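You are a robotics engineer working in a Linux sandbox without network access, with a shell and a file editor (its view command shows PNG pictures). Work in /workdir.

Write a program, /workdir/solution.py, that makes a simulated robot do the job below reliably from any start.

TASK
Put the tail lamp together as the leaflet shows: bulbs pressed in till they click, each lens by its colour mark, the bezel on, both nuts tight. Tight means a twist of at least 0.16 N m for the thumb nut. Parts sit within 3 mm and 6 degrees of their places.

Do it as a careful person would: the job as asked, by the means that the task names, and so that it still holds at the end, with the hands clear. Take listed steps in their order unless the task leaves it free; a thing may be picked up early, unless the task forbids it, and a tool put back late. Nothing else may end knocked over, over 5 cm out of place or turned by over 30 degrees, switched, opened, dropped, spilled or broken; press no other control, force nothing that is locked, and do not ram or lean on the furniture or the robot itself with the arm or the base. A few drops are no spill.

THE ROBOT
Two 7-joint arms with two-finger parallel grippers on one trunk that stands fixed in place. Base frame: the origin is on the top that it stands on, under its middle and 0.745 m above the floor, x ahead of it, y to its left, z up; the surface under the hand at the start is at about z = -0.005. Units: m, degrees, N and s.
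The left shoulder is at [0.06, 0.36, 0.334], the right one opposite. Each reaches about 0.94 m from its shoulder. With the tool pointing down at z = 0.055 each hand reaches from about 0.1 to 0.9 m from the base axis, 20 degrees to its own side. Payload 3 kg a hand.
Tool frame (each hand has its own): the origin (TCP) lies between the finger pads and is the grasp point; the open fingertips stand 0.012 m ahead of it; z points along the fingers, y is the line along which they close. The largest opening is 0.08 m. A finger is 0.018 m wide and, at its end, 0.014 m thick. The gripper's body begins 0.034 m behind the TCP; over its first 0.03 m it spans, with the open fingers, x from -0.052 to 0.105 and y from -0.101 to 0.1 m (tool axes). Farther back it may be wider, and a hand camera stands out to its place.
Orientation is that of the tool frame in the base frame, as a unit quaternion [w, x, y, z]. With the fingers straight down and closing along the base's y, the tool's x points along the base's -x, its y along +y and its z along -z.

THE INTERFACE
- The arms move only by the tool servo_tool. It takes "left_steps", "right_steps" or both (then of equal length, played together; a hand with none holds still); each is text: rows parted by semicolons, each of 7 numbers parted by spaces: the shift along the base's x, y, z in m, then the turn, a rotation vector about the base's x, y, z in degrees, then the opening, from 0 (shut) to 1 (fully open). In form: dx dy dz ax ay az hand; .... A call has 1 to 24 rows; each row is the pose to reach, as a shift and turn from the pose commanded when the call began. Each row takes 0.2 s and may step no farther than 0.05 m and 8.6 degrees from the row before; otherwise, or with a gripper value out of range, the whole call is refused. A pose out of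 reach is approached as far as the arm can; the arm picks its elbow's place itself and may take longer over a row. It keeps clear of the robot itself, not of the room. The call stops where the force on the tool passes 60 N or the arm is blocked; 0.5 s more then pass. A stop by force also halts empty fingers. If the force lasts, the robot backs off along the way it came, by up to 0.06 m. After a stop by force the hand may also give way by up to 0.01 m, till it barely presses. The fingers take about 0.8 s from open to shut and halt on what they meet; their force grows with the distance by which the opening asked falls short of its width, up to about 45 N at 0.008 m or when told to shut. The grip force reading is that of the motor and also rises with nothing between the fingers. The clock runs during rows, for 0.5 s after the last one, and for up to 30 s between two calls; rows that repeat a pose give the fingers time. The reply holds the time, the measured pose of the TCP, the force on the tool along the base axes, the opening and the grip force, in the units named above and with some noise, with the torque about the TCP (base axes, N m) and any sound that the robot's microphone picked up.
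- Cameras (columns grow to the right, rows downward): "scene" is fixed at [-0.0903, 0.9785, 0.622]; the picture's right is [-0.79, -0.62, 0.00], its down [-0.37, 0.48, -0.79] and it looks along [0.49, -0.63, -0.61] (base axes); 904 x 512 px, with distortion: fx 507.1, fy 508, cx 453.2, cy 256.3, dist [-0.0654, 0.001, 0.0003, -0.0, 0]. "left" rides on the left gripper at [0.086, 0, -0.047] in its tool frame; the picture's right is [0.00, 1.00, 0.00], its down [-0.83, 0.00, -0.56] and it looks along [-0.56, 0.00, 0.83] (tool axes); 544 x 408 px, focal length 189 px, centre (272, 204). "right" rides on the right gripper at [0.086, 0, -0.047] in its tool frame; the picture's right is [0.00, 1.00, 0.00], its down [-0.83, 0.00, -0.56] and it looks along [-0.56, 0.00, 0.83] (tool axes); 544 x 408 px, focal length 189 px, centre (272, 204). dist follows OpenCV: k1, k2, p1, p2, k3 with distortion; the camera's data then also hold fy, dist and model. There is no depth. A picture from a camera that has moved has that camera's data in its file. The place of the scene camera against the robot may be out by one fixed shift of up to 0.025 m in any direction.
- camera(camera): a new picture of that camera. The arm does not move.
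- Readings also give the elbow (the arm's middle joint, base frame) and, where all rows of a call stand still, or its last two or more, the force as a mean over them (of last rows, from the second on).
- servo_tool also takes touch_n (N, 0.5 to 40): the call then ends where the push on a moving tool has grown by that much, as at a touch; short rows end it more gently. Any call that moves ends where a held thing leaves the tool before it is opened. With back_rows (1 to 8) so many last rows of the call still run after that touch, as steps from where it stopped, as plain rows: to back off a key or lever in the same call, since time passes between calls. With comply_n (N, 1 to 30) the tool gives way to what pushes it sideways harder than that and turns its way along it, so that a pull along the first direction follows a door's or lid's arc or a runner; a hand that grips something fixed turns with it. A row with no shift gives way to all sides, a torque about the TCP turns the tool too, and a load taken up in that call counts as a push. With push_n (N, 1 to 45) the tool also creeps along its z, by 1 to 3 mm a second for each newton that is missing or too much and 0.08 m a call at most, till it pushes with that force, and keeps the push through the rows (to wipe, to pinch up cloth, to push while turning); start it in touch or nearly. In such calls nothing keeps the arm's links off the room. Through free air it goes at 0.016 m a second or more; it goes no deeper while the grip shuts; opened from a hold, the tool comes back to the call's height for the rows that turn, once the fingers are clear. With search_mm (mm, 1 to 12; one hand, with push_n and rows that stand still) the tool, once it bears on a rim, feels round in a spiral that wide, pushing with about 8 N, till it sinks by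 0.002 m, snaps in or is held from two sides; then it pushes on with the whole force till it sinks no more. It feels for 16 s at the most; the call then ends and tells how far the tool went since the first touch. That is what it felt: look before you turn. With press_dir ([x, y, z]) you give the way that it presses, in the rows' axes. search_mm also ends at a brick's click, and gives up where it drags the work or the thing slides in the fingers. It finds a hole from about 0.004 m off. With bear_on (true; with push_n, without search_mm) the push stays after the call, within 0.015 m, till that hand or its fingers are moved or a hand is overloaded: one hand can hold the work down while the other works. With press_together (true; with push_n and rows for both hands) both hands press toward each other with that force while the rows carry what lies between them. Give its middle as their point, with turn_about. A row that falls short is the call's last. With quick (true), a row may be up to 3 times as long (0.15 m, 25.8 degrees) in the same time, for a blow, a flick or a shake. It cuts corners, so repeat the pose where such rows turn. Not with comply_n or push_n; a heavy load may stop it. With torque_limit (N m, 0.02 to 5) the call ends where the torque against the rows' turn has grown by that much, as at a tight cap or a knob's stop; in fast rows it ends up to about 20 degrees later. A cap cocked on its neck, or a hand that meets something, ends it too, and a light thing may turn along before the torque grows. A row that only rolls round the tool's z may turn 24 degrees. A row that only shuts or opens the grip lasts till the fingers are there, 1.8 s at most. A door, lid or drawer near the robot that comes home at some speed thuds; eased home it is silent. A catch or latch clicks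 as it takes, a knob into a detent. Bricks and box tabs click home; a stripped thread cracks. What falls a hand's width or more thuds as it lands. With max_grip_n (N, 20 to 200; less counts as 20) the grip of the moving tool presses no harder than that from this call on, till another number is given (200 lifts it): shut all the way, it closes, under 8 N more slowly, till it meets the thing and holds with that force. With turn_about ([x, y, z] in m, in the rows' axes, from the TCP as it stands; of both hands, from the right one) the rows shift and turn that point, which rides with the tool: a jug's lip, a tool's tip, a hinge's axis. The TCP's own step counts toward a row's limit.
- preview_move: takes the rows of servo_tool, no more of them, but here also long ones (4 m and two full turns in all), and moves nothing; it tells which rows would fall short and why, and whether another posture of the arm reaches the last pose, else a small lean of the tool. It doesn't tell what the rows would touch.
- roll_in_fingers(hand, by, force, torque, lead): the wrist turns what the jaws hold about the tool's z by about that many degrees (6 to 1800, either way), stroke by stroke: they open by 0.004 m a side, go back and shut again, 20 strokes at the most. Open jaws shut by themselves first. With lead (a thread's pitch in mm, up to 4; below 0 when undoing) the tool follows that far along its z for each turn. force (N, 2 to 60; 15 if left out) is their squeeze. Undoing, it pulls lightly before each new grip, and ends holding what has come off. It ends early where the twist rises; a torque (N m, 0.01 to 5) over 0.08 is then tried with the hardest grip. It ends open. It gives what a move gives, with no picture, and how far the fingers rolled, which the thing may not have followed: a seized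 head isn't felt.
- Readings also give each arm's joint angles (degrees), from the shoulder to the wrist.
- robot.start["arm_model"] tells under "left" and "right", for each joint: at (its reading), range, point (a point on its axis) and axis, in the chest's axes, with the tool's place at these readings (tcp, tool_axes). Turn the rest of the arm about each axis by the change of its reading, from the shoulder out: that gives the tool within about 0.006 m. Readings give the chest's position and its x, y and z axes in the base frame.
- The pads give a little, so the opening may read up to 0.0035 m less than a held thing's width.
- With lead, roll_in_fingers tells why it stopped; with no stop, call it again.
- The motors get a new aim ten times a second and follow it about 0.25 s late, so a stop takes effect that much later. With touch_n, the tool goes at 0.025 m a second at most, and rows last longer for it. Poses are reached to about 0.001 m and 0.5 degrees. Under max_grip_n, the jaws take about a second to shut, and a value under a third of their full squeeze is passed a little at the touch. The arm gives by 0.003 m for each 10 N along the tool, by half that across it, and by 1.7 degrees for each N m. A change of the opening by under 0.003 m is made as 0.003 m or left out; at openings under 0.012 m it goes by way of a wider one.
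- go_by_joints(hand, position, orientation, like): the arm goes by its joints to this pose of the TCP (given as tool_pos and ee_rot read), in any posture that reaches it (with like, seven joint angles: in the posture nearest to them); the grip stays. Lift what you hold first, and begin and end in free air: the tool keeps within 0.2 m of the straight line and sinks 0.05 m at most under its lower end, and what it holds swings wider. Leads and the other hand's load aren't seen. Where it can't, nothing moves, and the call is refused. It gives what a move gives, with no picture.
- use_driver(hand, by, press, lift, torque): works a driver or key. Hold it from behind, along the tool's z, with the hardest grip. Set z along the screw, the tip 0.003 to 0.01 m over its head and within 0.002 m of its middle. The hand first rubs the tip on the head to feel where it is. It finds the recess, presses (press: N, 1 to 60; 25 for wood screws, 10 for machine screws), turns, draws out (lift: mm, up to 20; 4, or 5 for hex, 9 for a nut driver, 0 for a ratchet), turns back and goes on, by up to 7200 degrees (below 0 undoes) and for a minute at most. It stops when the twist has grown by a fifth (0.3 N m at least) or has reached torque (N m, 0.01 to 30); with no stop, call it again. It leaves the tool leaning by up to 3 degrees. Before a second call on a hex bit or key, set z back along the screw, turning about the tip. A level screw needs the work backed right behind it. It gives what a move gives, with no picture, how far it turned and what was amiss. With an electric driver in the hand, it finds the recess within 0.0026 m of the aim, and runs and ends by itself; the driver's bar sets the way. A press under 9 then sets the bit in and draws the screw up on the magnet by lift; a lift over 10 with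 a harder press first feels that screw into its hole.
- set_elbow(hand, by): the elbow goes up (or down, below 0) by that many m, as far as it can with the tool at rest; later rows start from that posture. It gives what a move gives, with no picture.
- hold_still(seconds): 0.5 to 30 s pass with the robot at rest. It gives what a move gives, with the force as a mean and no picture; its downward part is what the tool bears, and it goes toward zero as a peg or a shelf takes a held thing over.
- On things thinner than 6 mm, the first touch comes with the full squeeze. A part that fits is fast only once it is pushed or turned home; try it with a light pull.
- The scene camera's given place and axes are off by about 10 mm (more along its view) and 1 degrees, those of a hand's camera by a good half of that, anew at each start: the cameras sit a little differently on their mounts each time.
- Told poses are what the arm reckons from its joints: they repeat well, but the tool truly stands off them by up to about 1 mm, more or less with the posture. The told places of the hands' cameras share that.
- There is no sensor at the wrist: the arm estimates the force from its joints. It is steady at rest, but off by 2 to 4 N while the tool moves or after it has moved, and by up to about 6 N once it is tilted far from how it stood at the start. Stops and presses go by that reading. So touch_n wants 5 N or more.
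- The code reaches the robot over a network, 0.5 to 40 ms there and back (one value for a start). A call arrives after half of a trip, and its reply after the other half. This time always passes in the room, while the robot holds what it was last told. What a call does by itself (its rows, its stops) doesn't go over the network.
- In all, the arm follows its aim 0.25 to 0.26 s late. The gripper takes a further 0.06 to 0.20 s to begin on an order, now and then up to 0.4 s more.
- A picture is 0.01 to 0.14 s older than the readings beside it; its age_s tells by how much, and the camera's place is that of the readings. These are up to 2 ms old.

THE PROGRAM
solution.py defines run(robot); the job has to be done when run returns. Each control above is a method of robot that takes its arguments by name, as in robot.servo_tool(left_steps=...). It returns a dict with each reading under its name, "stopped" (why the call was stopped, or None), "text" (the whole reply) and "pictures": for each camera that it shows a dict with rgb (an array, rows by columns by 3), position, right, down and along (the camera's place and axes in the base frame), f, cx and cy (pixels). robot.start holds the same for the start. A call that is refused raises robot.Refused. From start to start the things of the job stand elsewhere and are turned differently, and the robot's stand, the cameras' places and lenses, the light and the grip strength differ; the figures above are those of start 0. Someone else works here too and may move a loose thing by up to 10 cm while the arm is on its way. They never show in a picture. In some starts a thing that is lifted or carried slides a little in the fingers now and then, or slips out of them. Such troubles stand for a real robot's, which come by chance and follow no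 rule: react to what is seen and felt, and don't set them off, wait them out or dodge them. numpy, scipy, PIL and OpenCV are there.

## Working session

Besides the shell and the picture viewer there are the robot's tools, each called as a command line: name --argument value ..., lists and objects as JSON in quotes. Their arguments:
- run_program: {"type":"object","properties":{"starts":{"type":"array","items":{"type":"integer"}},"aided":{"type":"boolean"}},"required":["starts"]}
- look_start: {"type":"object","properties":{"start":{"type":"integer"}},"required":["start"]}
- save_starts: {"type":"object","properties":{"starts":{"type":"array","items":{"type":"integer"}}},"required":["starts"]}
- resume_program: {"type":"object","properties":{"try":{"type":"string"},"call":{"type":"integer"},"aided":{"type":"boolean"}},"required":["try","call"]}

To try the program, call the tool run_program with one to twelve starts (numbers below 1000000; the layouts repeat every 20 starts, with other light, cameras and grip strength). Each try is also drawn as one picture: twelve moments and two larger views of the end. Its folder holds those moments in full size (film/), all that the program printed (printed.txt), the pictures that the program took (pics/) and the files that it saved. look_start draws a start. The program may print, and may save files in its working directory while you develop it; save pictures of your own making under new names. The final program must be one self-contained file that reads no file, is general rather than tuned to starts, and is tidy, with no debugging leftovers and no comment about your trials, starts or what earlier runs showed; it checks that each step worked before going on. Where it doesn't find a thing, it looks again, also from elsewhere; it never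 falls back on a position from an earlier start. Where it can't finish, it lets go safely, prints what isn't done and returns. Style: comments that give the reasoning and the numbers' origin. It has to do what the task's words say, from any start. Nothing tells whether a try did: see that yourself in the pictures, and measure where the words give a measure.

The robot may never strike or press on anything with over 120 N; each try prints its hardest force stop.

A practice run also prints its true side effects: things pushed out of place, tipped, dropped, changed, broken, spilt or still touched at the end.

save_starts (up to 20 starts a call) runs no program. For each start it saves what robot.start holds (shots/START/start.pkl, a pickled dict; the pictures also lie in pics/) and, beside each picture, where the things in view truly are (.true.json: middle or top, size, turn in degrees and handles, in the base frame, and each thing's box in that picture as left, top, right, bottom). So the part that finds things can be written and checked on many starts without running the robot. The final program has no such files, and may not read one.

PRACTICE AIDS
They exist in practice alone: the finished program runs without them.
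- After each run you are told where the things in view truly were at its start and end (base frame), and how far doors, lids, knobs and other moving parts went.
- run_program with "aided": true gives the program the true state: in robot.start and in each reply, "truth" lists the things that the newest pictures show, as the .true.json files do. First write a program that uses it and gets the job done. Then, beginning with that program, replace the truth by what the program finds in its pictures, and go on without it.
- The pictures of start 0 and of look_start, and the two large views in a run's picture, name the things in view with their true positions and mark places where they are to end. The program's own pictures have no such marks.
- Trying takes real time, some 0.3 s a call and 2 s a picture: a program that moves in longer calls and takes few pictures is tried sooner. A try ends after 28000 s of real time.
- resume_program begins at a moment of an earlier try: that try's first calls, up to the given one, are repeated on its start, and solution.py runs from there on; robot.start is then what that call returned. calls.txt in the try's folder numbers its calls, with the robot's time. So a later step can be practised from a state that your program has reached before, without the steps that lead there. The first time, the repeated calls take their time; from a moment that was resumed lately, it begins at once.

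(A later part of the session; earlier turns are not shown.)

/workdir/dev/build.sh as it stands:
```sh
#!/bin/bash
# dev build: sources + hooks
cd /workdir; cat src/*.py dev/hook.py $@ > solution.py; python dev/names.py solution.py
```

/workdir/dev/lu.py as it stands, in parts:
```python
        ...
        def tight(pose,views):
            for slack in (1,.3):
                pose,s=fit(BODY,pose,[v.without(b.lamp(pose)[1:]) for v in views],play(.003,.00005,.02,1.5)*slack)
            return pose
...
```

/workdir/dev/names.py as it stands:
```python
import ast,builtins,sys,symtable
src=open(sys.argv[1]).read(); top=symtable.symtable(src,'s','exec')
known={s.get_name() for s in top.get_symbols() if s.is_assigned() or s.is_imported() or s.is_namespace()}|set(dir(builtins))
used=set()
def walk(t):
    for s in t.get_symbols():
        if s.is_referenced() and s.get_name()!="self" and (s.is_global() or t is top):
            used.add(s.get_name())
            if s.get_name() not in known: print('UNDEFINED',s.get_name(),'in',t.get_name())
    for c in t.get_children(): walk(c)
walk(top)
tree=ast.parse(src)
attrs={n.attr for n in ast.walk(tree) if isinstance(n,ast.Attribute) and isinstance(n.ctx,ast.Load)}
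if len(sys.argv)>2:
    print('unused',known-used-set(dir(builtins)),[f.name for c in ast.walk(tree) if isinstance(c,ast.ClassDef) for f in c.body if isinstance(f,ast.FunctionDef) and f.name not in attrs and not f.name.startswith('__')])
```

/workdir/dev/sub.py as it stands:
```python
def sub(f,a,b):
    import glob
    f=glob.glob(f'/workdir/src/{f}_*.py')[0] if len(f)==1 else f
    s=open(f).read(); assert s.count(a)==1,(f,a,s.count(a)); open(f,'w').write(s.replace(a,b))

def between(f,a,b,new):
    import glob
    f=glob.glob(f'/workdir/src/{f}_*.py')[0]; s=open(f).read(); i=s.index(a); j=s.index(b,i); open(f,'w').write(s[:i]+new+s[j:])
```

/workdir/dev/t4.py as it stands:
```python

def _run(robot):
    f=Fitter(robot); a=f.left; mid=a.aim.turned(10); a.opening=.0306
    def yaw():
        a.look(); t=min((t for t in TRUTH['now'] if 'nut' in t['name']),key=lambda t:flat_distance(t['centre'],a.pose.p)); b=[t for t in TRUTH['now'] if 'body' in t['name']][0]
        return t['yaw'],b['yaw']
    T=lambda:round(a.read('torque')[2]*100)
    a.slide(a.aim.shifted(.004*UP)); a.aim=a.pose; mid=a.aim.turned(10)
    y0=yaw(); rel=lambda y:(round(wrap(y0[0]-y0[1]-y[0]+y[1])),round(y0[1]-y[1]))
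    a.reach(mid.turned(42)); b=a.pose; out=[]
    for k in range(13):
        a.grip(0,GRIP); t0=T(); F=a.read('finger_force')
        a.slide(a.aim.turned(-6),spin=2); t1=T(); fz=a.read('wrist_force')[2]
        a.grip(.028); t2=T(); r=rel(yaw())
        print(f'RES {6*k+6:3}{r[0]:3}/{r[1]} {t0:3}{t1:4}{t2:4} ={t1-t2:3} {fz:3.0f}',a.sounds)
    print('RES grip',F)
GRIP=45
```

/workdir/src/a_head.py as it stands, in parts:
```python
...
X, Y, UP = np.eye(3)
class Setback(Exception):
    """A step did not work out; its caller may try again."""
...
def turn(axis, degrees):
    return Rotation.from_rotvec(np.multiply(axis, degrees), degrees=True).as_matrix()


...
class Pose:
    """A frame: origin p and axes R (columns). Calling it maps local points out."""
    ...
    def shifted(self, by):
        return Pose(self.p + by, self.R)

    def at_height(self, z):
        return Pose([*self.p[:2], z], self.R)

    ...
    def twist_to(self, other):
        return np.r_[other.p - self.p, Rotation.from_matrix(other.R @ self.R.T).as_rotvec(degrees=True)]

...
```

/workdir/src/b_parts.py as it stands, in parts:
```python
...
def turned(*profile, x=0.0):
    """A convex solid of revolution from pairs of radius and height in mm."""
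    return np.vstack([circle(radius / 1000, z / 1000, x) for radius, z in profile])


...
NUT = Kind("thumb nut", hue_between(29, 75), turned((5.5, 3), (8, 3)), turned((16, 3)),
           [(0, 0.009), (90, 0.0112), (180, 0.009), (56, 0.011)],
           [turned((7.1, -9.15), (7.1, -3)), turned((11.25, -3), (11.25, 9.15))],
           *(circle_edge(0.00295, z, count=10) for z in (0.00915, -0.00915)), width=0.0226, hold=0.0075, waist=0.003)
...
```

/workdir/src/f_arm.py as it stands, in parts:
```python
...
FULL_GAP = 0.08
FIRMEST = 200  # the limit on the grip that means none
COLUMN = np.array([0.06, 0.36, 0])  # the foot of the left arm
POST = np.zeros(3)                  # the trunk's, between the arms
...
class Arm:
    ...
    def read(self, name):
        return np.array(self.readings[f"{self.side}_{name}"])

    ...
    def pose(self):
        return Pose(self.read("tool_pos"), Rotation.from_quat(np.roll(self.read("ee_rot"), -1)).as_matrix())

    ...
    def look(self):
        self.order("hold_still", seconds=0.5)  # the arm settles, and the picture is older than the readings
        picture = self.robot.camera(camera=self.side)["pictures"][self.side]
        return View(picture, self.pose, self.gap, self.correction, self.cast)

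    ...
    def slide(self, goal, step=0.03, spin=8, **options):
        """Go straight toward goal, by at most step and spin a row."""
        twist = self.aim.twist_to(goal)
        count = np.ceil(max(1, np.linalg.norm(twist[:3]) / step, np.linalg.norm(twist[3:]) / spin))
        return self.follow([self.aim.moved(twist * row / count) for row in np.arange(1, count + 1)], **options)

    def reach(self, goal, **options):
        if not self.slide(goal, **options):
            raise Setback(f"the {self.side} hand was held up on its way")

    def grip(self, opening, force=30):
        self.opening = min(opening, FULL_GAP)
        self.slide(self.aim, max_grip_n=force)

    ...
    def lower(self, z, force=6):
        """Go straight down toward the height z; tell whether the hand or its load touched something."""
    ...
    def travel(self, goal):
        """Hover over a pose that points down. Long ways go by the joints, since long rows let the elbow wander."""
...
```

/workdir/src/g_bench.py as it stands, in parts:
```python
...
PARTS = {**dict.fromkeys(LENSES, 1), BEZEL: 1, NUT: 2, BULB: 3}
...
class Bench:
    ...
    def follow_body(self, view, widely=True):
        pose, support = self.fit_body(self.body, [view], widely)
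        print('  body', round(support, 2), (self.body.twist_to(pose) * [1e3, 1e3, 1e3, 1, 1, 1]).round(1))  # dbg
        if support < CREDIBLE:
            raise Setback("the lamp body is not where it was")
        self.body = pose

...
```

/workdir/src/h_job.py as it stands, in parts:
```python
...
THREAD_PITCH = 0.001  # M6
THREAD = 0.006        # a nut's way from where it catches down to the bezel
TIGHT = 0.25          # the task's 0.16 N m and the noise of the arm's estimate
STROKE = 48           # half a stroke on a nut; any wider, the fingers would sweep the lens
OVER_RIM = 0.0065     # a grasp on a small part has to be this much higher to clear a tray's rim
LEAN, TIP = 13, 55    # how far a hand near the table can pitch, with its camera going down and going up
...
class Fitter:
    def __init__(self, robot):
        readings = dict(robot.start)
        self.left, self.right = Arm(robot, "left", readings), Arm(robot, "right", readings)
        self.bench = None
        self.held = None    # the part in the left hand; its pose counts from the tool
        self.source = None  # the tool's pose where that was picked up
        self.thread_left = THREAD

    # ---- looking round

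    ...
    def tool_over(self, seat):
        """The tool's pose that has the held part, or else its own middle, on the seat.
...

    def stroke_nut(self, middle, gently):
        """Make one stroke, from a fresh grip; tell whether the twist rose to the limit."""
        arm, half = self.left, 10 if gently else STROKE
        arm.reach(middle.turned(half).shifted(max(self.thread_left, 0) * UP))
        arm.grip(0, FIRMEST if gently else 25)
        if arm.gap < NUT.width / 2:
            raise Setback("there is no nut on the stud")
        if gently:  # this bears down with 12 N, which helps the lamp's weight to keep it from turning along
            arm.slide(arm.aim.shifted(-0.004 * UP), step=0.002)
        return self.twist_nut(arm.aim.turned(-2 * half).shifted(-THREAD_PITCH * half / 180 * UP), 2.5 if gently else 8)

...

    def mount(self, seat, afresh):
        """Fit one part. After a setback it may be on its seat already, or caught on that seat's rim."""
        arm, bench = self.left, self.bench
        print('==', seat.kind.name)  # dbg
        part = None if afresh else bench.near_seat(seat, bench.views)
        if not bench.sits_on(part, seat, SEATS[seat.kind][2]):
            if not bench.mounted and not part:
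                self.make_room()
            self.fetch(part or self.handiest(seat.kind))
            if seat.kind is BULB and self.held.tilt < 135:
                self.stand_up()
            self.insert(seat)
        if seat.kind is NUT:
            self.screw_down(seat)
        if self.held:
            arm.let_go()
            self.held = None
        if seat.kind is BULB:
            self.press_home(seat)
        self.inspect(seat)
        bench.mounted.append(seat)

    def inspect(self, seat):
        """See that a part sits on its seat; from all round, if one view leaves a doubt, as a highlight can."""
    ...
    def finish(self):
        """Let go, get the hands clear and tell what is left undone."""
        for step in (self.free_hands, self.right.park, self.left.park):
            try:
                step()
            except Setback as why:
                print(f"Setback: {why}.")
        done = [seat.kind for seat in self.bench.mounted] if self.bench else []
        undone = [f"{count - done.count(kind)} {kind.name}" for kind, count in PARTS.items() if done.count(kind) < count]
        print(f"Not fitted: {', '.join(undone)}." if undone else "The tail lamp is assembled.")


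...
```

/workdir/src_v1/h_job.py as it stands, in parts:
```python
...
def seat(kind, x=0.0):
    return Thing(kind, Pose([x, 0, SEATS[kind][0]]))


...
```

```bash
cd /workdir && dev/cols.sh 061 062 063; cat dev/cols.sh dev/lg.sh dev/s.sh dev/t5.py dev/mk.py; ls runs | tail -30; dev/lg.sh 056_start309 600 680 200
```

```text
061_start303                      |062_start304                      |063_start309                      
  6  7/0  -3  -3   4 = -7   2     |  6  6/0 -11  -3   0 = -3   2     |  6  4/0   1   6   4 =  2  -1     
 12 13/0   4  -7  -8 =  1  -0     | 12 11/0  -5  -4  -6 =  2  -0     | 12 10/0   3  12  14 = -2  -1     
 18 19/0  -6  -7  -3 = -4  -0     | 18 17/0  -6  -3  -2 = -1  -1     | 18 15/0  16  18  23 = -5   5     
 24 25/0 -19  -1  -3 =  2  -1     | 24 23/0  -3  -9 -15 =  6   1     | 24 21/0  24  23  20 =  3  -1     
 30 31/0   4  -2 -11 =  9  -2     | 30 29/0 -18   7  -1 =  8   1     | 30 27/0  22  14  21 = -7   3     
 36 36/0  -4  12   0 = 12   8     | 36 35/0   0   3  -6 =  9   1     | 36 33/0  24  24  16 =  8  -0     
 42 41/0   4   7  -3 = 10  -1     | 42 40/0  -7  25   2 = 23   2     | 42 38/0  21  28  21 =  7  -3     
 48 46/0  17   9   3 =  6  19     | 48 45/0   8  30   0 = 30   0     | 48 44/0  24  30  13 = 17   1     
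 54 51/0  -6  31   2 = 29  -3     | 54 50/0  -5  36   0 = 36   1     | 54 49/0  25  24   9 = 15  -1     
 60 54/1  10  39   2 = 37   5     | 60 53/0  -6  48  -5 = 53   1     | 60 52/1   8  32   8 = 24  -1     
 66 56/0  24  19  -2 = 21  -1     | 66 54/0   8  43   3 = 40   2     | 66 53/6   3  26   4 = 22  -0     
 72 58/1 -17  38  -1 = 39  -2     | 72 54/0   7  17  -6 = 23   3     | 72 53/11   4  17  -2 = 19   3    
 78 62/1  -2  58  -7 = 65   5     | 78 54/0   1  17  -4 = 21   1     | 78 53/17   1  11  -4 = 15   2    
grip 41.8                         |grip 31.9                         |grip 38.1                         
#!/bin/bash
i=0; fs=""; for r in "$@"; do for d in /workdir/runs/$r*; do (basename $d; grep RES $d/log.txt | cut -c5-40) | awk '{printf "%-34s\n",$0}' > /tmp/col$i; fs="$fs /tmp/col$i"; i=$((i+1)); done; done; paste -d'|' $fs
#!/bin/bash
# lg.sh RUN from to : compact log
awk -v a=$2 -v b=$3 '/^#/{n=substr($1,2)+0} n>=a&&n<=b' /workdir/runs/$1/log.txt | sed -e 's/ like=\[[^]]*\]//' -e 's/ positi=\[[^]]*\]//' -e 's/left_s=\|right_=//' -e 's/ t[0-9.]* / /' -e 's/stopped in row/STOP/' -e 's/ (left hand): the force on the tool//' -e 's/servo //' -e 's/ head pan, tilt: \[[^]]*\]//' -e 's/ stops so far.*//' | cut -c1-${4:-200}
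#!/bin/bash
python /workdir/dev/sm.py "$1*" | grep -E "^---|Not f|The tail|!|\[#|SEARCH" | grep -v 'moved into the open' | cut -c1-${2:-300}

def _run(robot):
    f=restore(robot,COUNT); f.left.opening=OPENING
    try: f.work()
    finally: f.finish()
# mk.py RUN SHOT : writes dev/restore.py, which rebuilds a Fitter as it was at that shot
exec(open('dev/lib.py').read())
run,k='runs/'+sys.argv[1],int(sys.argv[2]); V,z=load(run); S=shots(run); cast=colour_cast([view(s) for s in S[:NV(S)]]); p,R,_=pickle.load(open(run+'/cal.pk','rb'))
b=true(V[k],'lamp body')[0]; body=Pose([*b['centre'][:2],z],turn(UP,b['yaw']))
order=sorted(range(3),key=lambda i:body.local(true(V[k],LENSES[i].name)[0]['centre'])[0])
bb=Bench(z); bb.update(V[:NV(S)])
if bb.body.R[:,0]@body.R[:,0]<0: body=body*Pose(R=turn(UP,180)); order=order[::-1]
model=pickle.load(open(glob.glob('shots/*/start.pkl')[0],'rb'))['arm_model']
open('dev/restore.py','w').write(f'''
def restore(robot,count):
    robot.start=dict(robot.start,arm_model={json.loads(json.dumps(model,default=lambda a:a.tolist()))!r})
    f=Fitter(robot); f.left.cast=np.array({cast.tolist()}); f.left.correction=Pose({p.tolist()},{R.tolist()}); f.bench=Bench({z})
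    f.bench.body=Pose({body.p.tolist()},{body.R.tolist()}); f.bench.lens_order=[LENSES[i] for i in {order}]; f.bench.mounted=f.to_do()[:count]
    return f
''')
051_start217
051_start219
052_start207
052_start209
052_start210
052_start211
052_start213
052_start215
052_start217
052_start219
053_start209
054_start209
055_start211
056_start300
056_start301
056_start302
056_start303
056_start304
056_start305
056_start306
056_start307
056_start308
056_start309
057_start309
058_start309
059_start303
060_start304
061_start303
062_start304
063_start309
#600 l 12x[0 0 -0.0003 -0 -0 -96 0] torque=0.25 -> [0.2332 0.1416 0.042] F[0.3 -1.2 -0.9] Tz0.2 g0.023/22.1 q[12 27 53 155 110 -23 -50]  
  stops . 960
#601 l 1x[0 0 0 0 0 0 0.38] max_gr=30 -> [0.2332 0.1416 0.042] F[0.5 -1.2 -1.0] Tz0.22 g0.031/0.2 q[12 27 53 155 110 -23 -50]  
#602 l 12x[0 0 0 0 0 96 0.38] -> [0.2331 0.1414 0.042] F[0.2 -1.3 -0.8] Tz0.24 g0.031/0.1 q[32 22 30 149 137 -16 19]  
#603 l 1x[0 0 0 0 0 0 0] max_gr=25 -> [0.2331 0.1414 0.0419] F[0.4 -0.5 0.3] Tz0.25 g0.023/22.7 q[32 22 30 149 137 -16 19]  
#604 l 12x[0 0 -0.0003 -0 -0 -96 0] torque=0.25 -> [0.2329 0.1416 0.0417] F[-0.4 0.0 -0.3] Tz0.18 g0.023/22.9 q[13 26 52 155 110 -22 -49]  
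  stops . 863
#605 l 1x[0 0 0 0 0 0 0.38] max_gr=30 -> [0.2329 0.1415 0.0417] F[-0.1 -0.5 -0.7] Tz0.18 g0.031/0.1 q[13 26 52 155 110 -22 -49]  
#606 l 12x[0 0 -0 0 0 96 0.38] -> [0.2335 0.1417 0.0412] F[0.3 -1.2 -0.7] Tz0.08 g0.031/0.0 q[33 22 30 149 137 -16 19]  
#607 l 1x[0 0 0 0 0 0 0] max_gr=25 -> [0.2335 0.1417 0.0411] F[1.0 -0.9 0.2] Tz0.09 g0.0227/21.8 q[32 22 30 149 137 -16 19]  
#608 l 12x[0 0 -0.0003 -0 -0 -96 0] torque=0.25 -> [0.2337 0.1415 0.0409] F[0.0 0.4 0.2] Tz0.04 g0.0227/22.2 q[13 26 52 155 109 -22 -48]  
  stops . 767
#609 l 1x[0 0 0 0 0 0 0.38] max_gr=30 -> [0.2337 0.1414 0.0409] F[0.2 -0.3 -0.5] Tz0.02 g0.0307/0.0 q[13 26 52 155 109 -22 -48]  
#610 l 12x[0 0 0 0 0 96 0.38] -> [0.2336 0.1415 0.0411] F[0.9 -1.1 -0.7] Tz0.09 g0.0307/0.0 q[32 22 30 149 137 -16 20]  
#611 l 1x[0 0 0 0 0 0 0] max_gr=25 -> [0.2337 0.1415 0.0411] F[0.0 -0.1 0.3] Tz0.08 g0.0227/22.5 q[32 22 31 149 136 -16 19]  
#612 l 12x[0 0 -0.0003 -0 -0 -96 0] torque=0.25 -> [0.2336 0.1414 0.0409] F[0.9 0.1 0.8] Tz0.12 g0.0224/22.2 q[12 27 53 155 109 -23 -48]  
  stops . 672
#613 l 1x[0 0 0 0 0 0 0.38] max_gr=30 -> [0.2336 0.1413 0.0408] F[1.5 -0.2 -0.4] Tz0.1 g0.0304/0.1 q[12 27 53 155 109 -23 -48]  
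#614 l 12x[0 0 0 0 0 96 0.38] -> [0.234 0.1417 0.041] F[0.5 -0.3 -0.8] Tz0.04 g0.0304/0.1 q[32 22 31 149 135 -16 21]  
#615 l 1x[0 0 0 0 0 0 0] max_gr=25 -> [0.2339 0.1416 0.0409] F[0.3 -0.3 -0.8] Tz0.02 g0.023/22.6 q[32 22 30 149 135 -16 21]  
#616 l 12x[0 0 -0.0003 -0 -0 -96 0] torque=0.25 -> [0.2339 0.1415 0.0407] F[0.1 0.2 -1.3] Tz0.13 g0.023/22.2 q[12 27 53 155 108 -22 -48]  
  stops . 575
#617 l 1x[0 0 0 0 0 0 0.38] max_gr=30 -> [0.2339 0.1415 0.0406] F[0.4 -0.2 -1.7] Tz0.14 g0.031/0.1 q[12 27 53 155 108 -22 -48]  
#618 l 12x[0 0 -0 0 0 96 0.38] -> [0.2335 0.1416 0.0411] F[0.4 -0.1 -1.0] Tz0.03 g0.031/0.0 q[31 22 31 150 135 -16 22]  
#619 l 1x[0 0 0 0 0 0 0] max_gr=25 -> [0.2336 0.1416 0.0411] F[0.5 0.1 -1.1] Tz0.03 g0.023/22.7 q[31 22 31 150 135 -16 22]  
#620 l 12x[0 0 -0.0003 -0 -0 -96 0] torque=0.25 -> [0.2337 0.1415 0.0408] F[0.3 -0.9 -0.4] Tz0.0 g0.023/22.1 q[12 27 53 155 108 -23 -47]  
  stops . 479
#621 l 1x[0 0 0 0 0 0 0.38] max_gr=30 -> [0.2336 0.1415 0.0408] F[0.0 -1.3 0.1] Tz-0.01 g0.031/0.0 q[12 27 53 155 108 -23 -47]  
#622 l 12x[0 0 -0 0 0 96 0.38] -> [0.2336 0.1417 0.0408] F[0.6 -0.2 -0.8] Tz0.09 g0.031/0.1 q[31 22 32 150 134 -16 22]  
#623 l 1x[0 0 0 0 0 0 0] max_gr=25 -> [0.2336 0.1417 0.0409] F[1.0 -0.4 -0.7] Tz0.08 g0.023/21.9 q[30 22 32 149 135 -16 22]  
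#624 l 12x[0 0 -0.0003 -0 -0 -96 0] torque=0.25 -> [0.2338 0.1415 0.0406] F[-0.5 -1.2 -0.3] Tz0.09 g0.023/21.5 q[12 28 53 155 108 -23 -47]  
  stops . 382
#625 l 1x[0 0 0 0 0 0 0.38] max_gr=30 -> [0.2338 0.1414 0.0406] F[-0.3 -1.1 -1.1] Tz0.1 g0.031/0.1 q[12 28 53 155 108 -23 -47]  
#626 l 12x[0 0 -0 0 0 96 0.38] -> [0.2336 0.1412 0.0405] F[-0.9 -0.9 -0.9] Tz0.11 g0.031/0.0 q[32 22 31 150 134 -16 22]  
#627 l 1x[0 0 0 0 0 0 0] max_gr=25 -> [0.2336 0.1412 0.0403] F[-1.1 -1.5 -0.7] Tz0.14 g0.0227/21.8 q[32 22 31 150 134 -16 22]  
#628 l 12x[0 0 -0.0003 -0 -0 -96 0] torque=0.25 -> [0.2335 0.1412 0.0402] F[0.7 -0.1 -0.1] Tz0.06 g0.0224/21.9 q[11 28 54 155 107 -23 -47]  
  stops . 286
#629 l 1x[0 0 0 0 0 0 0.38] max_gr=30 -> [0.2335 0.1412 0.0402] F[1.1 -1.0 -1.2] Tz0.07 g0.0304/0.1 q[11 28 54 155 107 -23 -46]  
#630 l 12x[0 0 -0 0 0 96 0.38] -> [0.234 0.1416 0.0399] F[0.2 0.1 0.2] Tz0.06 g0.0304/0.0 q[31 22 32 150 133 -16 24]  
#631 l 1x[0 0 0 0 0 0 0] max_gr=25 -> [0.2336 0.1419 0.0399] F[-0.8 0.6 -0.2] Tz0.04 g0.0227/22.6 q[31 22 32 150 133 -16 23]  
#632 l 12x[0 0 -0.0003 -0 -0 -96 0] torque=0.25 -> [0.2335 0.1416 0.0396] F[-0.4 -0.3 -0.7] Tz-0.02 g0.0224/21.8 q[11 28 54 155 107 -23 -46]  
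  stops . 190
#633 l 1x[0 0 0 0 0 0 0.38] max_gr=30 -> [0.2335 0.1416 0.0396] F[-0.1 -0.7 -0.7] Tz-0.04 g0.0304/0.0 q[11 28 54 155 107 -23 -46]  
#634 l 12x[0 0 0 0 0 96 0.38] -> [0.2335 0.1414 0.0396] F[0.7 -0.1 -1.2] Tz0.14 g0.0304/0.0 q[31 22 32 150 133 -16 24]  
#635 l 1x[0 0 0 0 0 0 0] max_gr=25 -> [0.2335 0.1413 0.0396] F[0.1 -1.0 -0.1] Tz0.17 g0.023/22.3 q[31 22 32 150 133 -16 24]  
#636 l 12x[0 0 -0.0003 -0 -0 -96 0] torque=0.25 -> [0.233 0.1415 0.0391] F[0.0 0.1 -1.4] Tz0.15 g0.023/22.0 q[11 28 54 156 106 -23 -45]  
  stops . 94
#637 l 1x[0 0 0 0 0 0 0.38] max_gr=30 -> [0.233 0.1415 0.0391] F[-0.5 -0.5 -1.8] Tz0.16 g0.031/0.1 q[11 28 54 156 106 -23 -45]  
#638 l 8x[0 0 -0 -0 -0 58 0.38] -> [0.2333 0.1414 0.0387] F[0.0 0.0 -1.5] Tz0.1 g0.031/0.1 q[23 24 41 153 119 -18 1]  
#639 l 1x[0 0 0 0 0 0 0] max_gr=200 -> [0.2334 0.1415 0.0386] F[-0.1 -1.0 0.0] Tz0.04 g0.0224/38.5 q[23 24 41 153 119 -18 0]  
#640 l 2x[0 0 -0.004 0 0 0 0] -> [0.2334 0.1415 0.0386] F[0.2 -0.6 11.5] Tz0.03 g0.0224/37.3 q[24 24 41 153 119 -18 1]  
#641 l 9x[0 0 -0.0001 0 0 -20 0] torque=0.25 -> [0.2336 0.1414 0.0381] F[0.2 0.2 11.8] Tz0.11 g0.0224/38.2 q[21 24 44 154 115 -19 -14]  
  stops o 75
#642 l 1x[0 0 0 0 0 0 0.38] max_gr=30 -> [0.2335 0.1414 0.0381] F[0.1 -0.8 -1.8] Tz0.1 g0.0304/0.0 q[20 24 45 154 114 -19 -15]  
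#643 l 3x[0 0 0.004 -0 -0 20 0.38] -> [0.2339 0.1421 0.0392] F[0.5 -0.5 -0.9] Tz0.11 g0.0304/0.1 q[23 23 41 153 121 -18 -1]  
#644 l 1x[0 0 0 0 0 0 0] max_gr=200 -> [0.2339 0.1421 0.0391] F[0.9 -0.2 -0.9] Tz0.12 g0.0227/37.9 q[23 23 41 153 121 -18 -1]  
#645 l 3x[0 0 -0.004 0 0 0 0] -> [0.2339 0.1421 0.0391] F[0.4 -0.4 17.0] Tz0.13 g0.0227/37.9 q[24 24 41 153 120 -18 -1]  
#646 l 9x[0 0 -0.0001 0 0 -20 0] torque=0.25 -> [0.234 0.142 0.0388] F[0.1 1.0 16.0] Tz-0.01 g0.0227/38.4 q[20 24 45 154 114 -19 -14]  
  stops o 55
#647 l 1x[0 0 0 0 0 0 0.38] max_gr=30 -> [0.234 0.142 0.0388] F[0.2 -0.1 -1.6] Tz-0.04 g0.0307/0.0 q[19 25 46 154 114 -19 -14]  
#648 l 3x[0 0 0.004 -0 -0 20 0.38] -> [0.2336 0.1418 0.0386] F[-0.1 -0.9 -0.7] Tz0.11 g0.0307/0.0 q[23 24 42 153 120 -18 -1]  
#649 l 1x[0 0 0 0 0 0 0] max_gr=200 -> [0.2336 0.1418 0.0386] F[0.0 -1.5 -0.5] Tz0.1 g0.0227/37.6 q[22 24 42 153 120 -18 -1]  
#650 l 3x[0 0 -0.004 0 0 0 0] -> [0.2336 0.1418 0.0385] F[0.2 -0.7 15.1] Tz0.11 g0.0227/37.7 q[23 24 42 153 120 -18 -1]  
#651 l 9x[0 0 -0.0001 0 0 -20 0] torque=0.25 -> [0.2337 0.1417 0.0383] F[0.3 -0.4 14.7] Tz0.03 g0.0227/38.0 q[19 25 46 154 113 -19 -13]  
  stops o 35
#652 l 1x[0 0 0 0 0 0 0.38] max_gr=30 -> [0.2336 0.1417 0.0383] F[0.6 -0.1 -1.7] Tz0.05 g0.0307/0.0 q[19 25 46 154 113 -19 -14]  
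#653 l 3x[0 0 0.004 -0 -0 20 0.38] -> [0.2339 0.1419 0.0388] F[0.2 -0.4 -1.2] Tz0.01 g0.0307/0.0 q[23 24 42 153 119 -18 1]  
#654 l 1x[0 0 0 0 0 0 0] max_gr=200 -> [0.2339 0.142 0.0387] F[0.7 -0.9 -1.2] Tz0.0 g0.0224/38.1 q[23 24 42 153 119 -18 1]  
#655 l 3x[0 0 -0.004 0 0 0 0] -> [0.2339 0.142 0.0387] F[0.3 -0.4 16.2] Tz0.0 g0.0224/38.1 q[23 24 42 153 119 -18 1]  
#656 l 8x[0 0 -0.0001 0 0 -20 0] torque=0.25 -> [0.234 0.1418 0.0382] F[1.0 -1.0 12.6] Tz0.12 g0.0224/38.4 q[19 25 46 154 113 -20 -13]  
  stops o 15
#657 l 1x[0 0 0 0 0 0 0.38] max_gr=30 -> [0.2338 0.1419 0.0381] F[-0.1 -1.2 -1.3] Tz0.14 g0.0304/0.1 q[18 25 47 154 113 -20 -13]  
#658 l 3x[0 0 0.004 -0 -0 20 0.38] -> [0.2339 0.1417 0.0388] F[-0.6 -0.8 -1.5] Tz0.05 g0.0304/0.0 q[22 24 42 153 118 -18 1]  
#659 l 1x[0 0 0 0 0 0 0] max_gr=200 -> [0.2339 0.1418 0.0388] F[-0.3 -0.6 -1.4] Tz0.05 g0.0227/38.1 q[22 24 42 153 118 -18 1]  
#660 l 3x[0 0 -0.004 0 0 0 0] -> [0.2339 0.1418 0.0388] F[-0.8 -0.9 16.3] Tz0.05 g0.0227/37.8 q[23 24 42 153 118 -18 2]  
#661 l 8x[0 0 -0.0001 0 0 -20 0] torque=0.25 -> [0.234 0.1416 0.0383] F[-0.4 -0.9 16.1] Tz0.25 g0.0227/38.0 q[18 25 47 154 112 -20 -12]  
  stops o -4
#662 l 1x[0 0 0 0 0 0 0.38] max_gr=30 -> [0.2339 0.1417 0.0382] F[-0.3 -0.6 -1.8] Tz0.2 g0.0307/0.1 q[18 25 47 154 112 -20 -13]  
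#663 l 3x[0 0 0.004 -0 -0 20 0.38] -> [0.2334 0.1419 0.0381] F[-0.4 -0.9 -1.1] Tz0.1 g0.0307/0.0 q[22 24 43 153 117 -18 2]  
#664 l 1x[0 0 0 0 0 0 0] max_gr=200 -> [0.2333 0.1419 0.0391] F[1.6 -1.5 -1.7] Tz0.05 g0.0227/37.8 q[22 24 43 153 118 -18 2]  
#665 l 3x[0 0 -0.004 0 0 0 0] -> [0.2333 0.1419 0.039] F[1.6 -1.3 16.1] Tz0.14 g0.0227/38.5 q[22 24 43 153 118 -18 2]  
#666 l 8x[0 0 -0.0001 0 0 -20 0] torque=0.25 -> [0.2333 0.1417 0.0371] F[-0.9 -0.5 1.4] Tz0.18 g0.0224/38.2 q[20 25 46 155 111 -19 -8] STOP 8 (left hand): the torque grew by the amount  
  stops X -21
#667 l 1x[0 0 0 0 0 0 0.38] max_gr=30 -> [0.2333 0.1417 0.0371] F[-0.4 -0.2 -1.2] Tz0.14 g0.0304/0.0 q[20 25 46 155 111 -19 -8]  
#668 l 3x[0.0001 0 0.0024 0.03 0.41 17.05 0.38] -> [0.2333 0.1416 0.0391] F[-0.6 -0.6 -0.4] Tz0.11 g0.0304/0.2 q[20 25 45 153 118 -19 1]  
#669 l 1x[0 0 0 0 0 0 0] max_gr=200 -> [0.2333 0.1417 0.039] F[-0.3 -0.6 -0.5] Tz0.17 g0.0227/38.1 q[20 25 44 153 118 -19 1]  
#670 l 3x[0 0 -0.004 0 0 0 0] -> [0.2333 0.1417 0.0389] F[-2.2 0.9 15.3] Tz0.2 g0.0227/37.5 q[21 24 44 153 117 -18 2]  
#671 l 9x[0 0 -0.0001 -0 0 -20 0] torque=0.25 -> [0.2337 0.1418 0.037] F[-0.4 -0.9 1.7] Tz0.14 g0.0224/38.1 q[18 26 47 155 111 -20 -10] STOP 9 (left hand): the torque grew by the amount  
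  stops X -41
#672 l 1x[0 0 0 0 0 0 0.38] max_gr=30 -> [0.2337 0.1418 0.037] F[0.2 -0.5 -0.8] Tz0.21 g0.0304/0.1 q[18 26 47 155 111 -20 -10]  
#673 l 3x[-0.0003 -0.0001 0.0026 -0.11 0.2 19.59 0.38] -> [0.2337 0.1415 0.0403] F[1.0 -0.3 -1.2] Tz0.09 g0.0304/0.1 q[21 24 44 153 117 -19 3]  
#674 l 1x[0 0 0 0 0 0 0] max_gr=200 -> [0.2336 0.1418 0.0391] F[1.8 -0.2 -2.0] Tz0.11 g0.0227/37.7 q[20 24 44 153 117 -19 2]  
#675 l 3x[0 0 -0.004 0 0 0 0] -> [0.2336 0.1419 0.039] F[0.3 -0.4 11.7] Tz0.13 g0.0227/37.8 q[20 24 44 153 117 -19 3]  
#676 l 9x[0 0 -0.0001 0 -0 -20 0] torque=0.25 -> [0.2341 0.1419 0.0371] F[0.2 -0.9 6.6] Tz0.24 g0.0224/38.6 q[17 26 48 155 110 -20 -10]  
  stops o -61
#677 l 1x[0 0 0 0 0 0 0.38] max_gr=30 -> [0.2341 0.142 0.037] F[-0.1 -0.4 -1.0] Tz0.15 g0.0304/0.1 q[17 26 48 155 110 -20 -10]  
#678 l 3x[0 0 0.0041 0 0 20 0.38] -> [0.2333 0.1413 0.0398] F[-0.5 -1.0 -1.9] Tz0.07 g0.0304/0.1 q[20 24 45 154 116 -19 3]  
#679 l 1x[0 0 0 0 0 0 0] max_gr=200 -> [0.2337 0.1416 0.0399] F[-1.1 -0.5 1.1] Tz0.15 g0.0227/38.5 q[20 24 45 154 116 -19 3]  
#680 l 3x[0 0 -0.004 0 0 0 0] -> [0.2337 0.1416 0.0398] F[-0.9 -0.7 16.7] Tz0.17 g0.0227/37.9 q[20 24 45 154 116 -19 4]  
```

```bash
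cd /workdir && for d in runs/056*; do echo $(basename $d) $(grep '^  stops' $d/log.txt | awk '{printf "%s",$2}'); done
sed -i 's/a.slide(a.aim.turned(-6),spin=2)/a.slide(a.aim.turned(-6))/' dev/t4.py && dev/build.sh dev/t4.py
```

```text
056_start300 .1XXX..1o1o.................oXoooooXXXX..................1o...oXoooXXXX
056_start301 ..1o.1o.....1o1Xo........1Xo..oooooooXXXX.....1o....1Xo......1o.1o..oooooXXXX
056_start302 ......................ooooXXXX..1o................1o..ooooooXXXX
056_start303 ......................ooooXXXX......................ooooXXXX
056_start304 ......................ooooXXXX......................ooooXXXX
056_start305 .1o....1o.......1o.....1o.ooooooXXXX.................1o....oXoXoooXXXX
056_start306 ......................oooooXXXX......................oooooXXXX
056_start307 ............1o....1o....ooooooooXXXX......................oooooXXXX
056_start308 ...............1o......ooooooXXXX.......1o..............ooooooXXXX
056_start309 ......................oooooXXooooooXXooXooXXXX.........1o............ooooXXXX
```

resume_program --try "056_start309" --call 652 --aided true

```text
start 309: the program ran to its end; ended at 1063 s after 69 calls; force stops 0; side effects: none; picture: runs/064_start309/film.png
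truly, at the start (base frame, m): lamp body middle [0.312, 0.223, 0.015], turned 44.0 degrees; orange lens middle [0.314, 0.548, 0.024], turned -82.0 degrees; red lens middle [0.291, 0.716, 0.024], turned -82.0 degrees; white lens middle [0.312, 0.633, 0.024], turned -82.0 degrees; chrome bezel middle [0.323, -0.033, 0.011], turned 11.0 degrees; pearl bulb middle [0.207, 0.688, 0.012], turned 7.0 degrees; pearl bulb middle [0.204, 0.649, 0.021], turned -82.0 degrees; pearl bulb middle [0.245, 0.599, 0.012], turned 115.0 degrees; thumb nut middle [0.243, 0.457, 0.005], turned -6.0 degrees; thumb nut middle [0.318, -0.11, 0.009], turned -79.0 degrees; tail lamp leaflet middle [0.577, 0.242, 0.129], turned -80.0 degrees; black parts tray middle [0.263, 0.626, 0.003], turned -82.0 degrees; black parts tray middle [0.329, -0.062, 0.003], turned -79.0 degrees
truly, at the end (base frame, m): lamp body middle [0.324, 0.199, 0.015], turned 32.0 degrees; orange lens middle [0.277, 0.17, 0.036], turned 166.0 degrees; red lens middle [0.324, 0.199, 0.036], turned -101.0 degrees; white lens middle [0.371, 0.229, 0.036], turned -51.0 degrees; chrome bezel middle [0.324, 0.2, 0.019], turned -148.0 degrees; thumb nut middle [0.243, 0.457, 0.005], turned -6.0 degrees; thumb nut middle [0.233, 0.142, 0.032], turned 60.0 degrees; black parts tray middle [0.329, -0.062, 0.003], turned -79.0 degrees; tail lamp leaflet middle [0.577, 0.242, 0.129], turned -80.0 degrees; red t-shirt middle [0.366, -0.297, 0.025], its own corners (two of the hem, then the upper outer ends) [[0.388, -0.305, 0.002], [0.358, -0.295, 0.053], [0.266, -0.309, 0.001], [0.46, -0.282, 0.001]], the middle of its top edge [0.263, -0.224, 0.004], 23% lying open; shallow basket middle [0.365, -0.284, 0.021], turned 7.0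 degrees
calls 69 shots 14 cpu 0
```

```bash
cd /workdir; dev/cols.sh 063 064; ls runs | tail -3
```

```text
063_start309                      |064_start309                      
  6  4/0   1   6   4 =  2  -1     |  6  4/0   1  10   9 =  1   0     
 12 10/0   3  12  14 = -2  -1     | 12 10/0  10  -3   0 = -3   1     
 18 15/0  16  18  23 = -5   5     | 18 16/0   1   5  13 = -8  -1     
 24 21/0  24  23  20 =  3  -1     | 24 22/0  14   6  11 = -5   1     
 30 27/0  22  14  21 = -7   3     | 30 27/0  10  11   4 =  7  -1     
 36 33/0  24  24  16 =  8  -0     | 36 33/0   5  16  15 =  1   1     
 42 38/0  21  28  21 =  7  -3     | 42 39/0  19  12   7 =  5  -1     
 48 44/0  24  30  13 = 17   1     | 48 44/0   1  14   4 = 10   2     
 54 49/0  25  24   9 = 15  -1     | 54 49/0   3  24   5 = 19   0     
 60 52/1   8  32   8 = 24  -1     | 60 52/2  13  21  10 = 11  -1     
 66 53/6   3  26   4 = 22  -0     | 66 53/6   5  22  15 =  7  -1     
 72 53/11   4  17  -2 = 19   3    | 72 54/11  27  25  16 =  9   0    
 78 53/17   1  11  -4 = 15   2    | 78 54/17  26  14  14 =  0  -1    
grip 38.1                         |grip 38.3                         
062_start304
063_start309
064_start309
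```

```bash
cd /workdir && cat dev/sub.py && python - <<'EOF'
exec(open('dev/sub.py').read())
between('h','    def stroke_nut(self','    def mount(self','''    def turn_nut(self, axis, by, **options):
        """Turn the nut on about a point on its axis and let go; return the twist that it held against the wrist.

        The arm's estimate of the torque drifts by up to 0.25 N m as the joints move, but not at rest. So it
        is read twice in one pose, before and after the jaws open. After a stop it tells nothing: None.
        """
        arm, before = self.left, self.left.pose
        goal = Pose(axis - THREAD_PITCH * by / 360 * UP, turn(UP, -by)) * arm.aim.shifted(-axis)
        ran, wound_up = arm.slide(goal, **options), arm.read("torque")[2]
        self.thread_left += before.twist_to(arm.pose)[5]
        arm.grip(NUT.width + 0.008)
        print('  stops', ('.' if by > NUDGE else f"{(wound_up - arm.read('torque')[2]) * 100:.0f},") if ran else '!', round(self.thread_left))  # dbg
        return wound_up - arm.read("torque")[2] if ran else None

    def grip_nut(self, middle, room, force):
        """Take the nut so that the hand can turn on by at least room degrees."""
        arm = self.left
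        if middle.twist_to(arm.aim)[5] - room < -STROKE:
            arm.reach(middle.turned(STROKE).shifted(THREAD_PITCH * max(self.thread_left, 0) / 360 * UP))
        arm.grip(0, force)
        if arm.gap < NUT.width / 2:
            raise Setback("there is no nut on the stud")

    def screw_down(self, seat):
        """Run the nut down in long strokes with a light grip, then nudge it home; tell whether it is tight.

        Once it is down, each nudge adds some 0.07 N m, and a reading is good to 0.05 N m. So the last ten
        add up to 1 N m at about twice the twist asked for; or else when the pads or the lamp keep slipping.
        """
        arm = self.left
        if self.held:  # the thread has to catch before the fingers let go
            place, self.held = arm.pose(self.held.pose.p), None
            self.turn_nut(place, STROKE, torque_limit=1.5 * TIGHT)
        else:
            arm.grip(NUT.width + 0.008)
            arm.travel(self.tool_over(seat))
            self.bench.follow_body(arm.look())
            arm.travel(self.tool_over(seat))
            arm.lower(self.tool_over(seat).p[2] + THREAD_PITCH * max(self.thread_left, 0) / 360)
            place = arm.pose.p
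        lowest = self.tool_over(seat)
        middle = Pose(place, lowest.R).at_height(lowest.p[2])
        twists, runs_free = [], True
        end = min(self.thread_left, 0) - 270  # the count runs ahead of a nut that slips in the light grip
        while sum(twists[-10:]) < 1 and self.thread_left > end:
            stroke = min(self.thread_left - 3 * NUDGE, 2 * STROKE)
            if runs_free and stroke > NUDGE:
                self.grip_nut(middle, 2 * STROKE, 25)
                runs_free = self.turn_nut(arm.aim.p, stroke, torque_limit=1.5 * TIGHT) is not None
                twists = []
            else:
                self.grip_nut(middle, NUDGE, 45)
                twists.append(self.turn_nut(arm.aim.p, NUDGE, spin=2) or 0)
                runs_free = twists[-1] < TIGHT / 2
        return sum(twist >= TIGHT for twist in twists[-10:]) >= 2

''')
sub('h','''THREAD = 0.006        # a nut's way from where it catches down to the bezel
TIGHT = 0.25          # the task's 0.16 N m and the noise of the arm's estimate
STROKE = 48           # half a stroke on a nut; any wider, the fingers would sweep the lens
''','''THREAD = 6 * 360      # a nut's turn from where it catches down to the bezel
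TIGHT = 0.16          # N m, as the task asks
STROKE = 48           # half a stroke on a nut; any wider, the fingers would sweep the lens
NUDGE = 6             # a step in tightening it
''')
sub('h','''        if seat.kind is NUT:
            self.screw_down(seat)
''','''        is_slack = seat.kind is NUT and not self.screw_down(seat)
''')
sub('h','''        bench.mounted.append(seat)
''','''        bench.mounted.append(seat)
        self.slack_nuts += is_slack
''')
sub('h','''        self.thread_left = THREAD

    # ---- looking''','''        self.thread_left, self.slack_nuts = THREAD, 0

    # ---- looking''')
sub('h','''        undone = [f"{count - done.count(kind)} {kind.name}" for kind, count in PARTS.items() if done.count(kind) < count]
        print(f"Not fitted: {', '.join(undone)}." if undone else "The tail lamp is assembled.")''','''        undone = [f"{count - done.count(kind)} {kind.name} not fitted"
                  for kind, count in PARTS.items() if done.count(kind) < count]
        if self.slack_nuts:
            undone.append(f"{self.slack_nuts} {NUT.name} not felt to be tight")
        print(f"Not finished: {', '.join(undone)}." if undone else "The tail lamp is assembled.")''')
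sub('f','''FIRMEST = 200  # the limit on the grip that means none
''','')
EOF
grep -n FIRMEST src/*.py; dev/build.sh; cat dev/sm.py
cat > dev/extra.py <<'EOF'
# how far past six turns each nut truly went (aided runs), and the twists felt
import sys,glob,re
for d in sorted(sum((glob.glob('/workdir/runs/'+a) for a in sys.argv[1:]),[])):
    y0=None; on=False; pat=''; ang=''; b=''
    def flush():
        global on,pat,ang
        if on: print(d.split('/')[-1],f"true {ang:>4} count {-int(cnt):4} body {b}",pat)
        on=False; pat=''; ang=''
    for l in open(d+'/log.txt'):
        m=re.search(r'truth thumb nut .* yaw (\S+)',l)
        if l.startswith('  stops'): on=True; cnt=l.split()[2]; pat+=l.split()[1]; b=''
        if on and l.startswith('  body') and not b: b=l.split()[1]+'/'+l.strip(' ]\n').split()[-1]
        if m and not on: y0=float(m[1])
        if m and on and not ang: ang=f"{(y0-float(m[1])+180)%360-180:.0f}"
        if l.startswith('=='): flush()
    flush()
EOF
```

```text
def sub(f,a,b):
    import glob
    f=glob.glob(f'/workdir/src/{f}_*.py')[0] if len(f)==1 else f
    s=open(f).read(); assert s.count(a)==1,(f,a,s.count(a)); open(f,'w').write(s.replace(a,b))

def between(f,a,b,new):
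    import glob
    f=glob.glob(f'/workdir/src/{f}_*.py')[0]; s=open(f).read(); i=s.index(a); j=s.index(b,i); open(f,'w').write(s[:i]+new+s[j:])
import sys,glob,re
# one line per attempt
for d in sorted(glob.glob('/workdir/runs/'+sys.argv[1])):
    print('---',d.split('/')[-1]); out=''
    for l in open(d+'/log.txt'):
        l=l.rstrip(); w=l.split()
        nums=lambda s:[float(x) for x in re.findall(r'-?\d+\.?\d*',s)]
        if l.startswith('=='): print(out) if out else 0; out=w[1][:5]+':'
        elif l.startswith('  grasp'): out+=f" g{w[1]}{'M' if w[3]=='True' else ''} r{nums(l)[2]:.2f}"
        elif l.startswith('  held'): n=nums(l); out+=f" h{n[0]*100:.0f}"+(f"{n[1:]}" if n[0]<.6 or abs(n[1])>2.5 or abs(n[3]-{'bulb:':4,'thumb':7.5,'bezel':2}.get(out[:5],-1))>3.5 or 5<abs(n[4])<50 or abs(n[5])>5 else '')
        elif l.startswith('  body') and float(w[1])<.55: out+=' b'+w[1]
        elif l.startswith('  follow') and float(w[1])<.6: out+=' fo'+w[1]
        elif l.startswith('  short'): n=nums(l)[-3:]; out+=f" SEARCH{n}" if 'search' in l else f" s{n[0]}"
        elif l.startswith('  click'): out+=' click'+w[2]
        elif l.startswith('  stops'): out+=w[1]
        elif l.startswith('  filled'): n=nums(l); out+=f" F{n[0]*100:.0f}/{(n[2]**2+n[3]**2+n[4]**2)**.5:.1f}"
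        elif l.startswith('Setback'): out+=f' !{call}'+l[8:70]
        elif l.startswith(('Not f','The tail')): out+='\n'+l
        elif l.startswith('#'):
            call=w[0]
            if 'heard' in l and 'snap' not in l: out+=f' [{call} '+l.split('heard:')[1][:20]+']'
            if 'left the tool' in l or 'held thing' in l: out+=f' [{call} LEFT TOOL]'
            if 'out of reach' in l or 'fell short' in l: out+=f' [{call} reach]'
    print(out)
```

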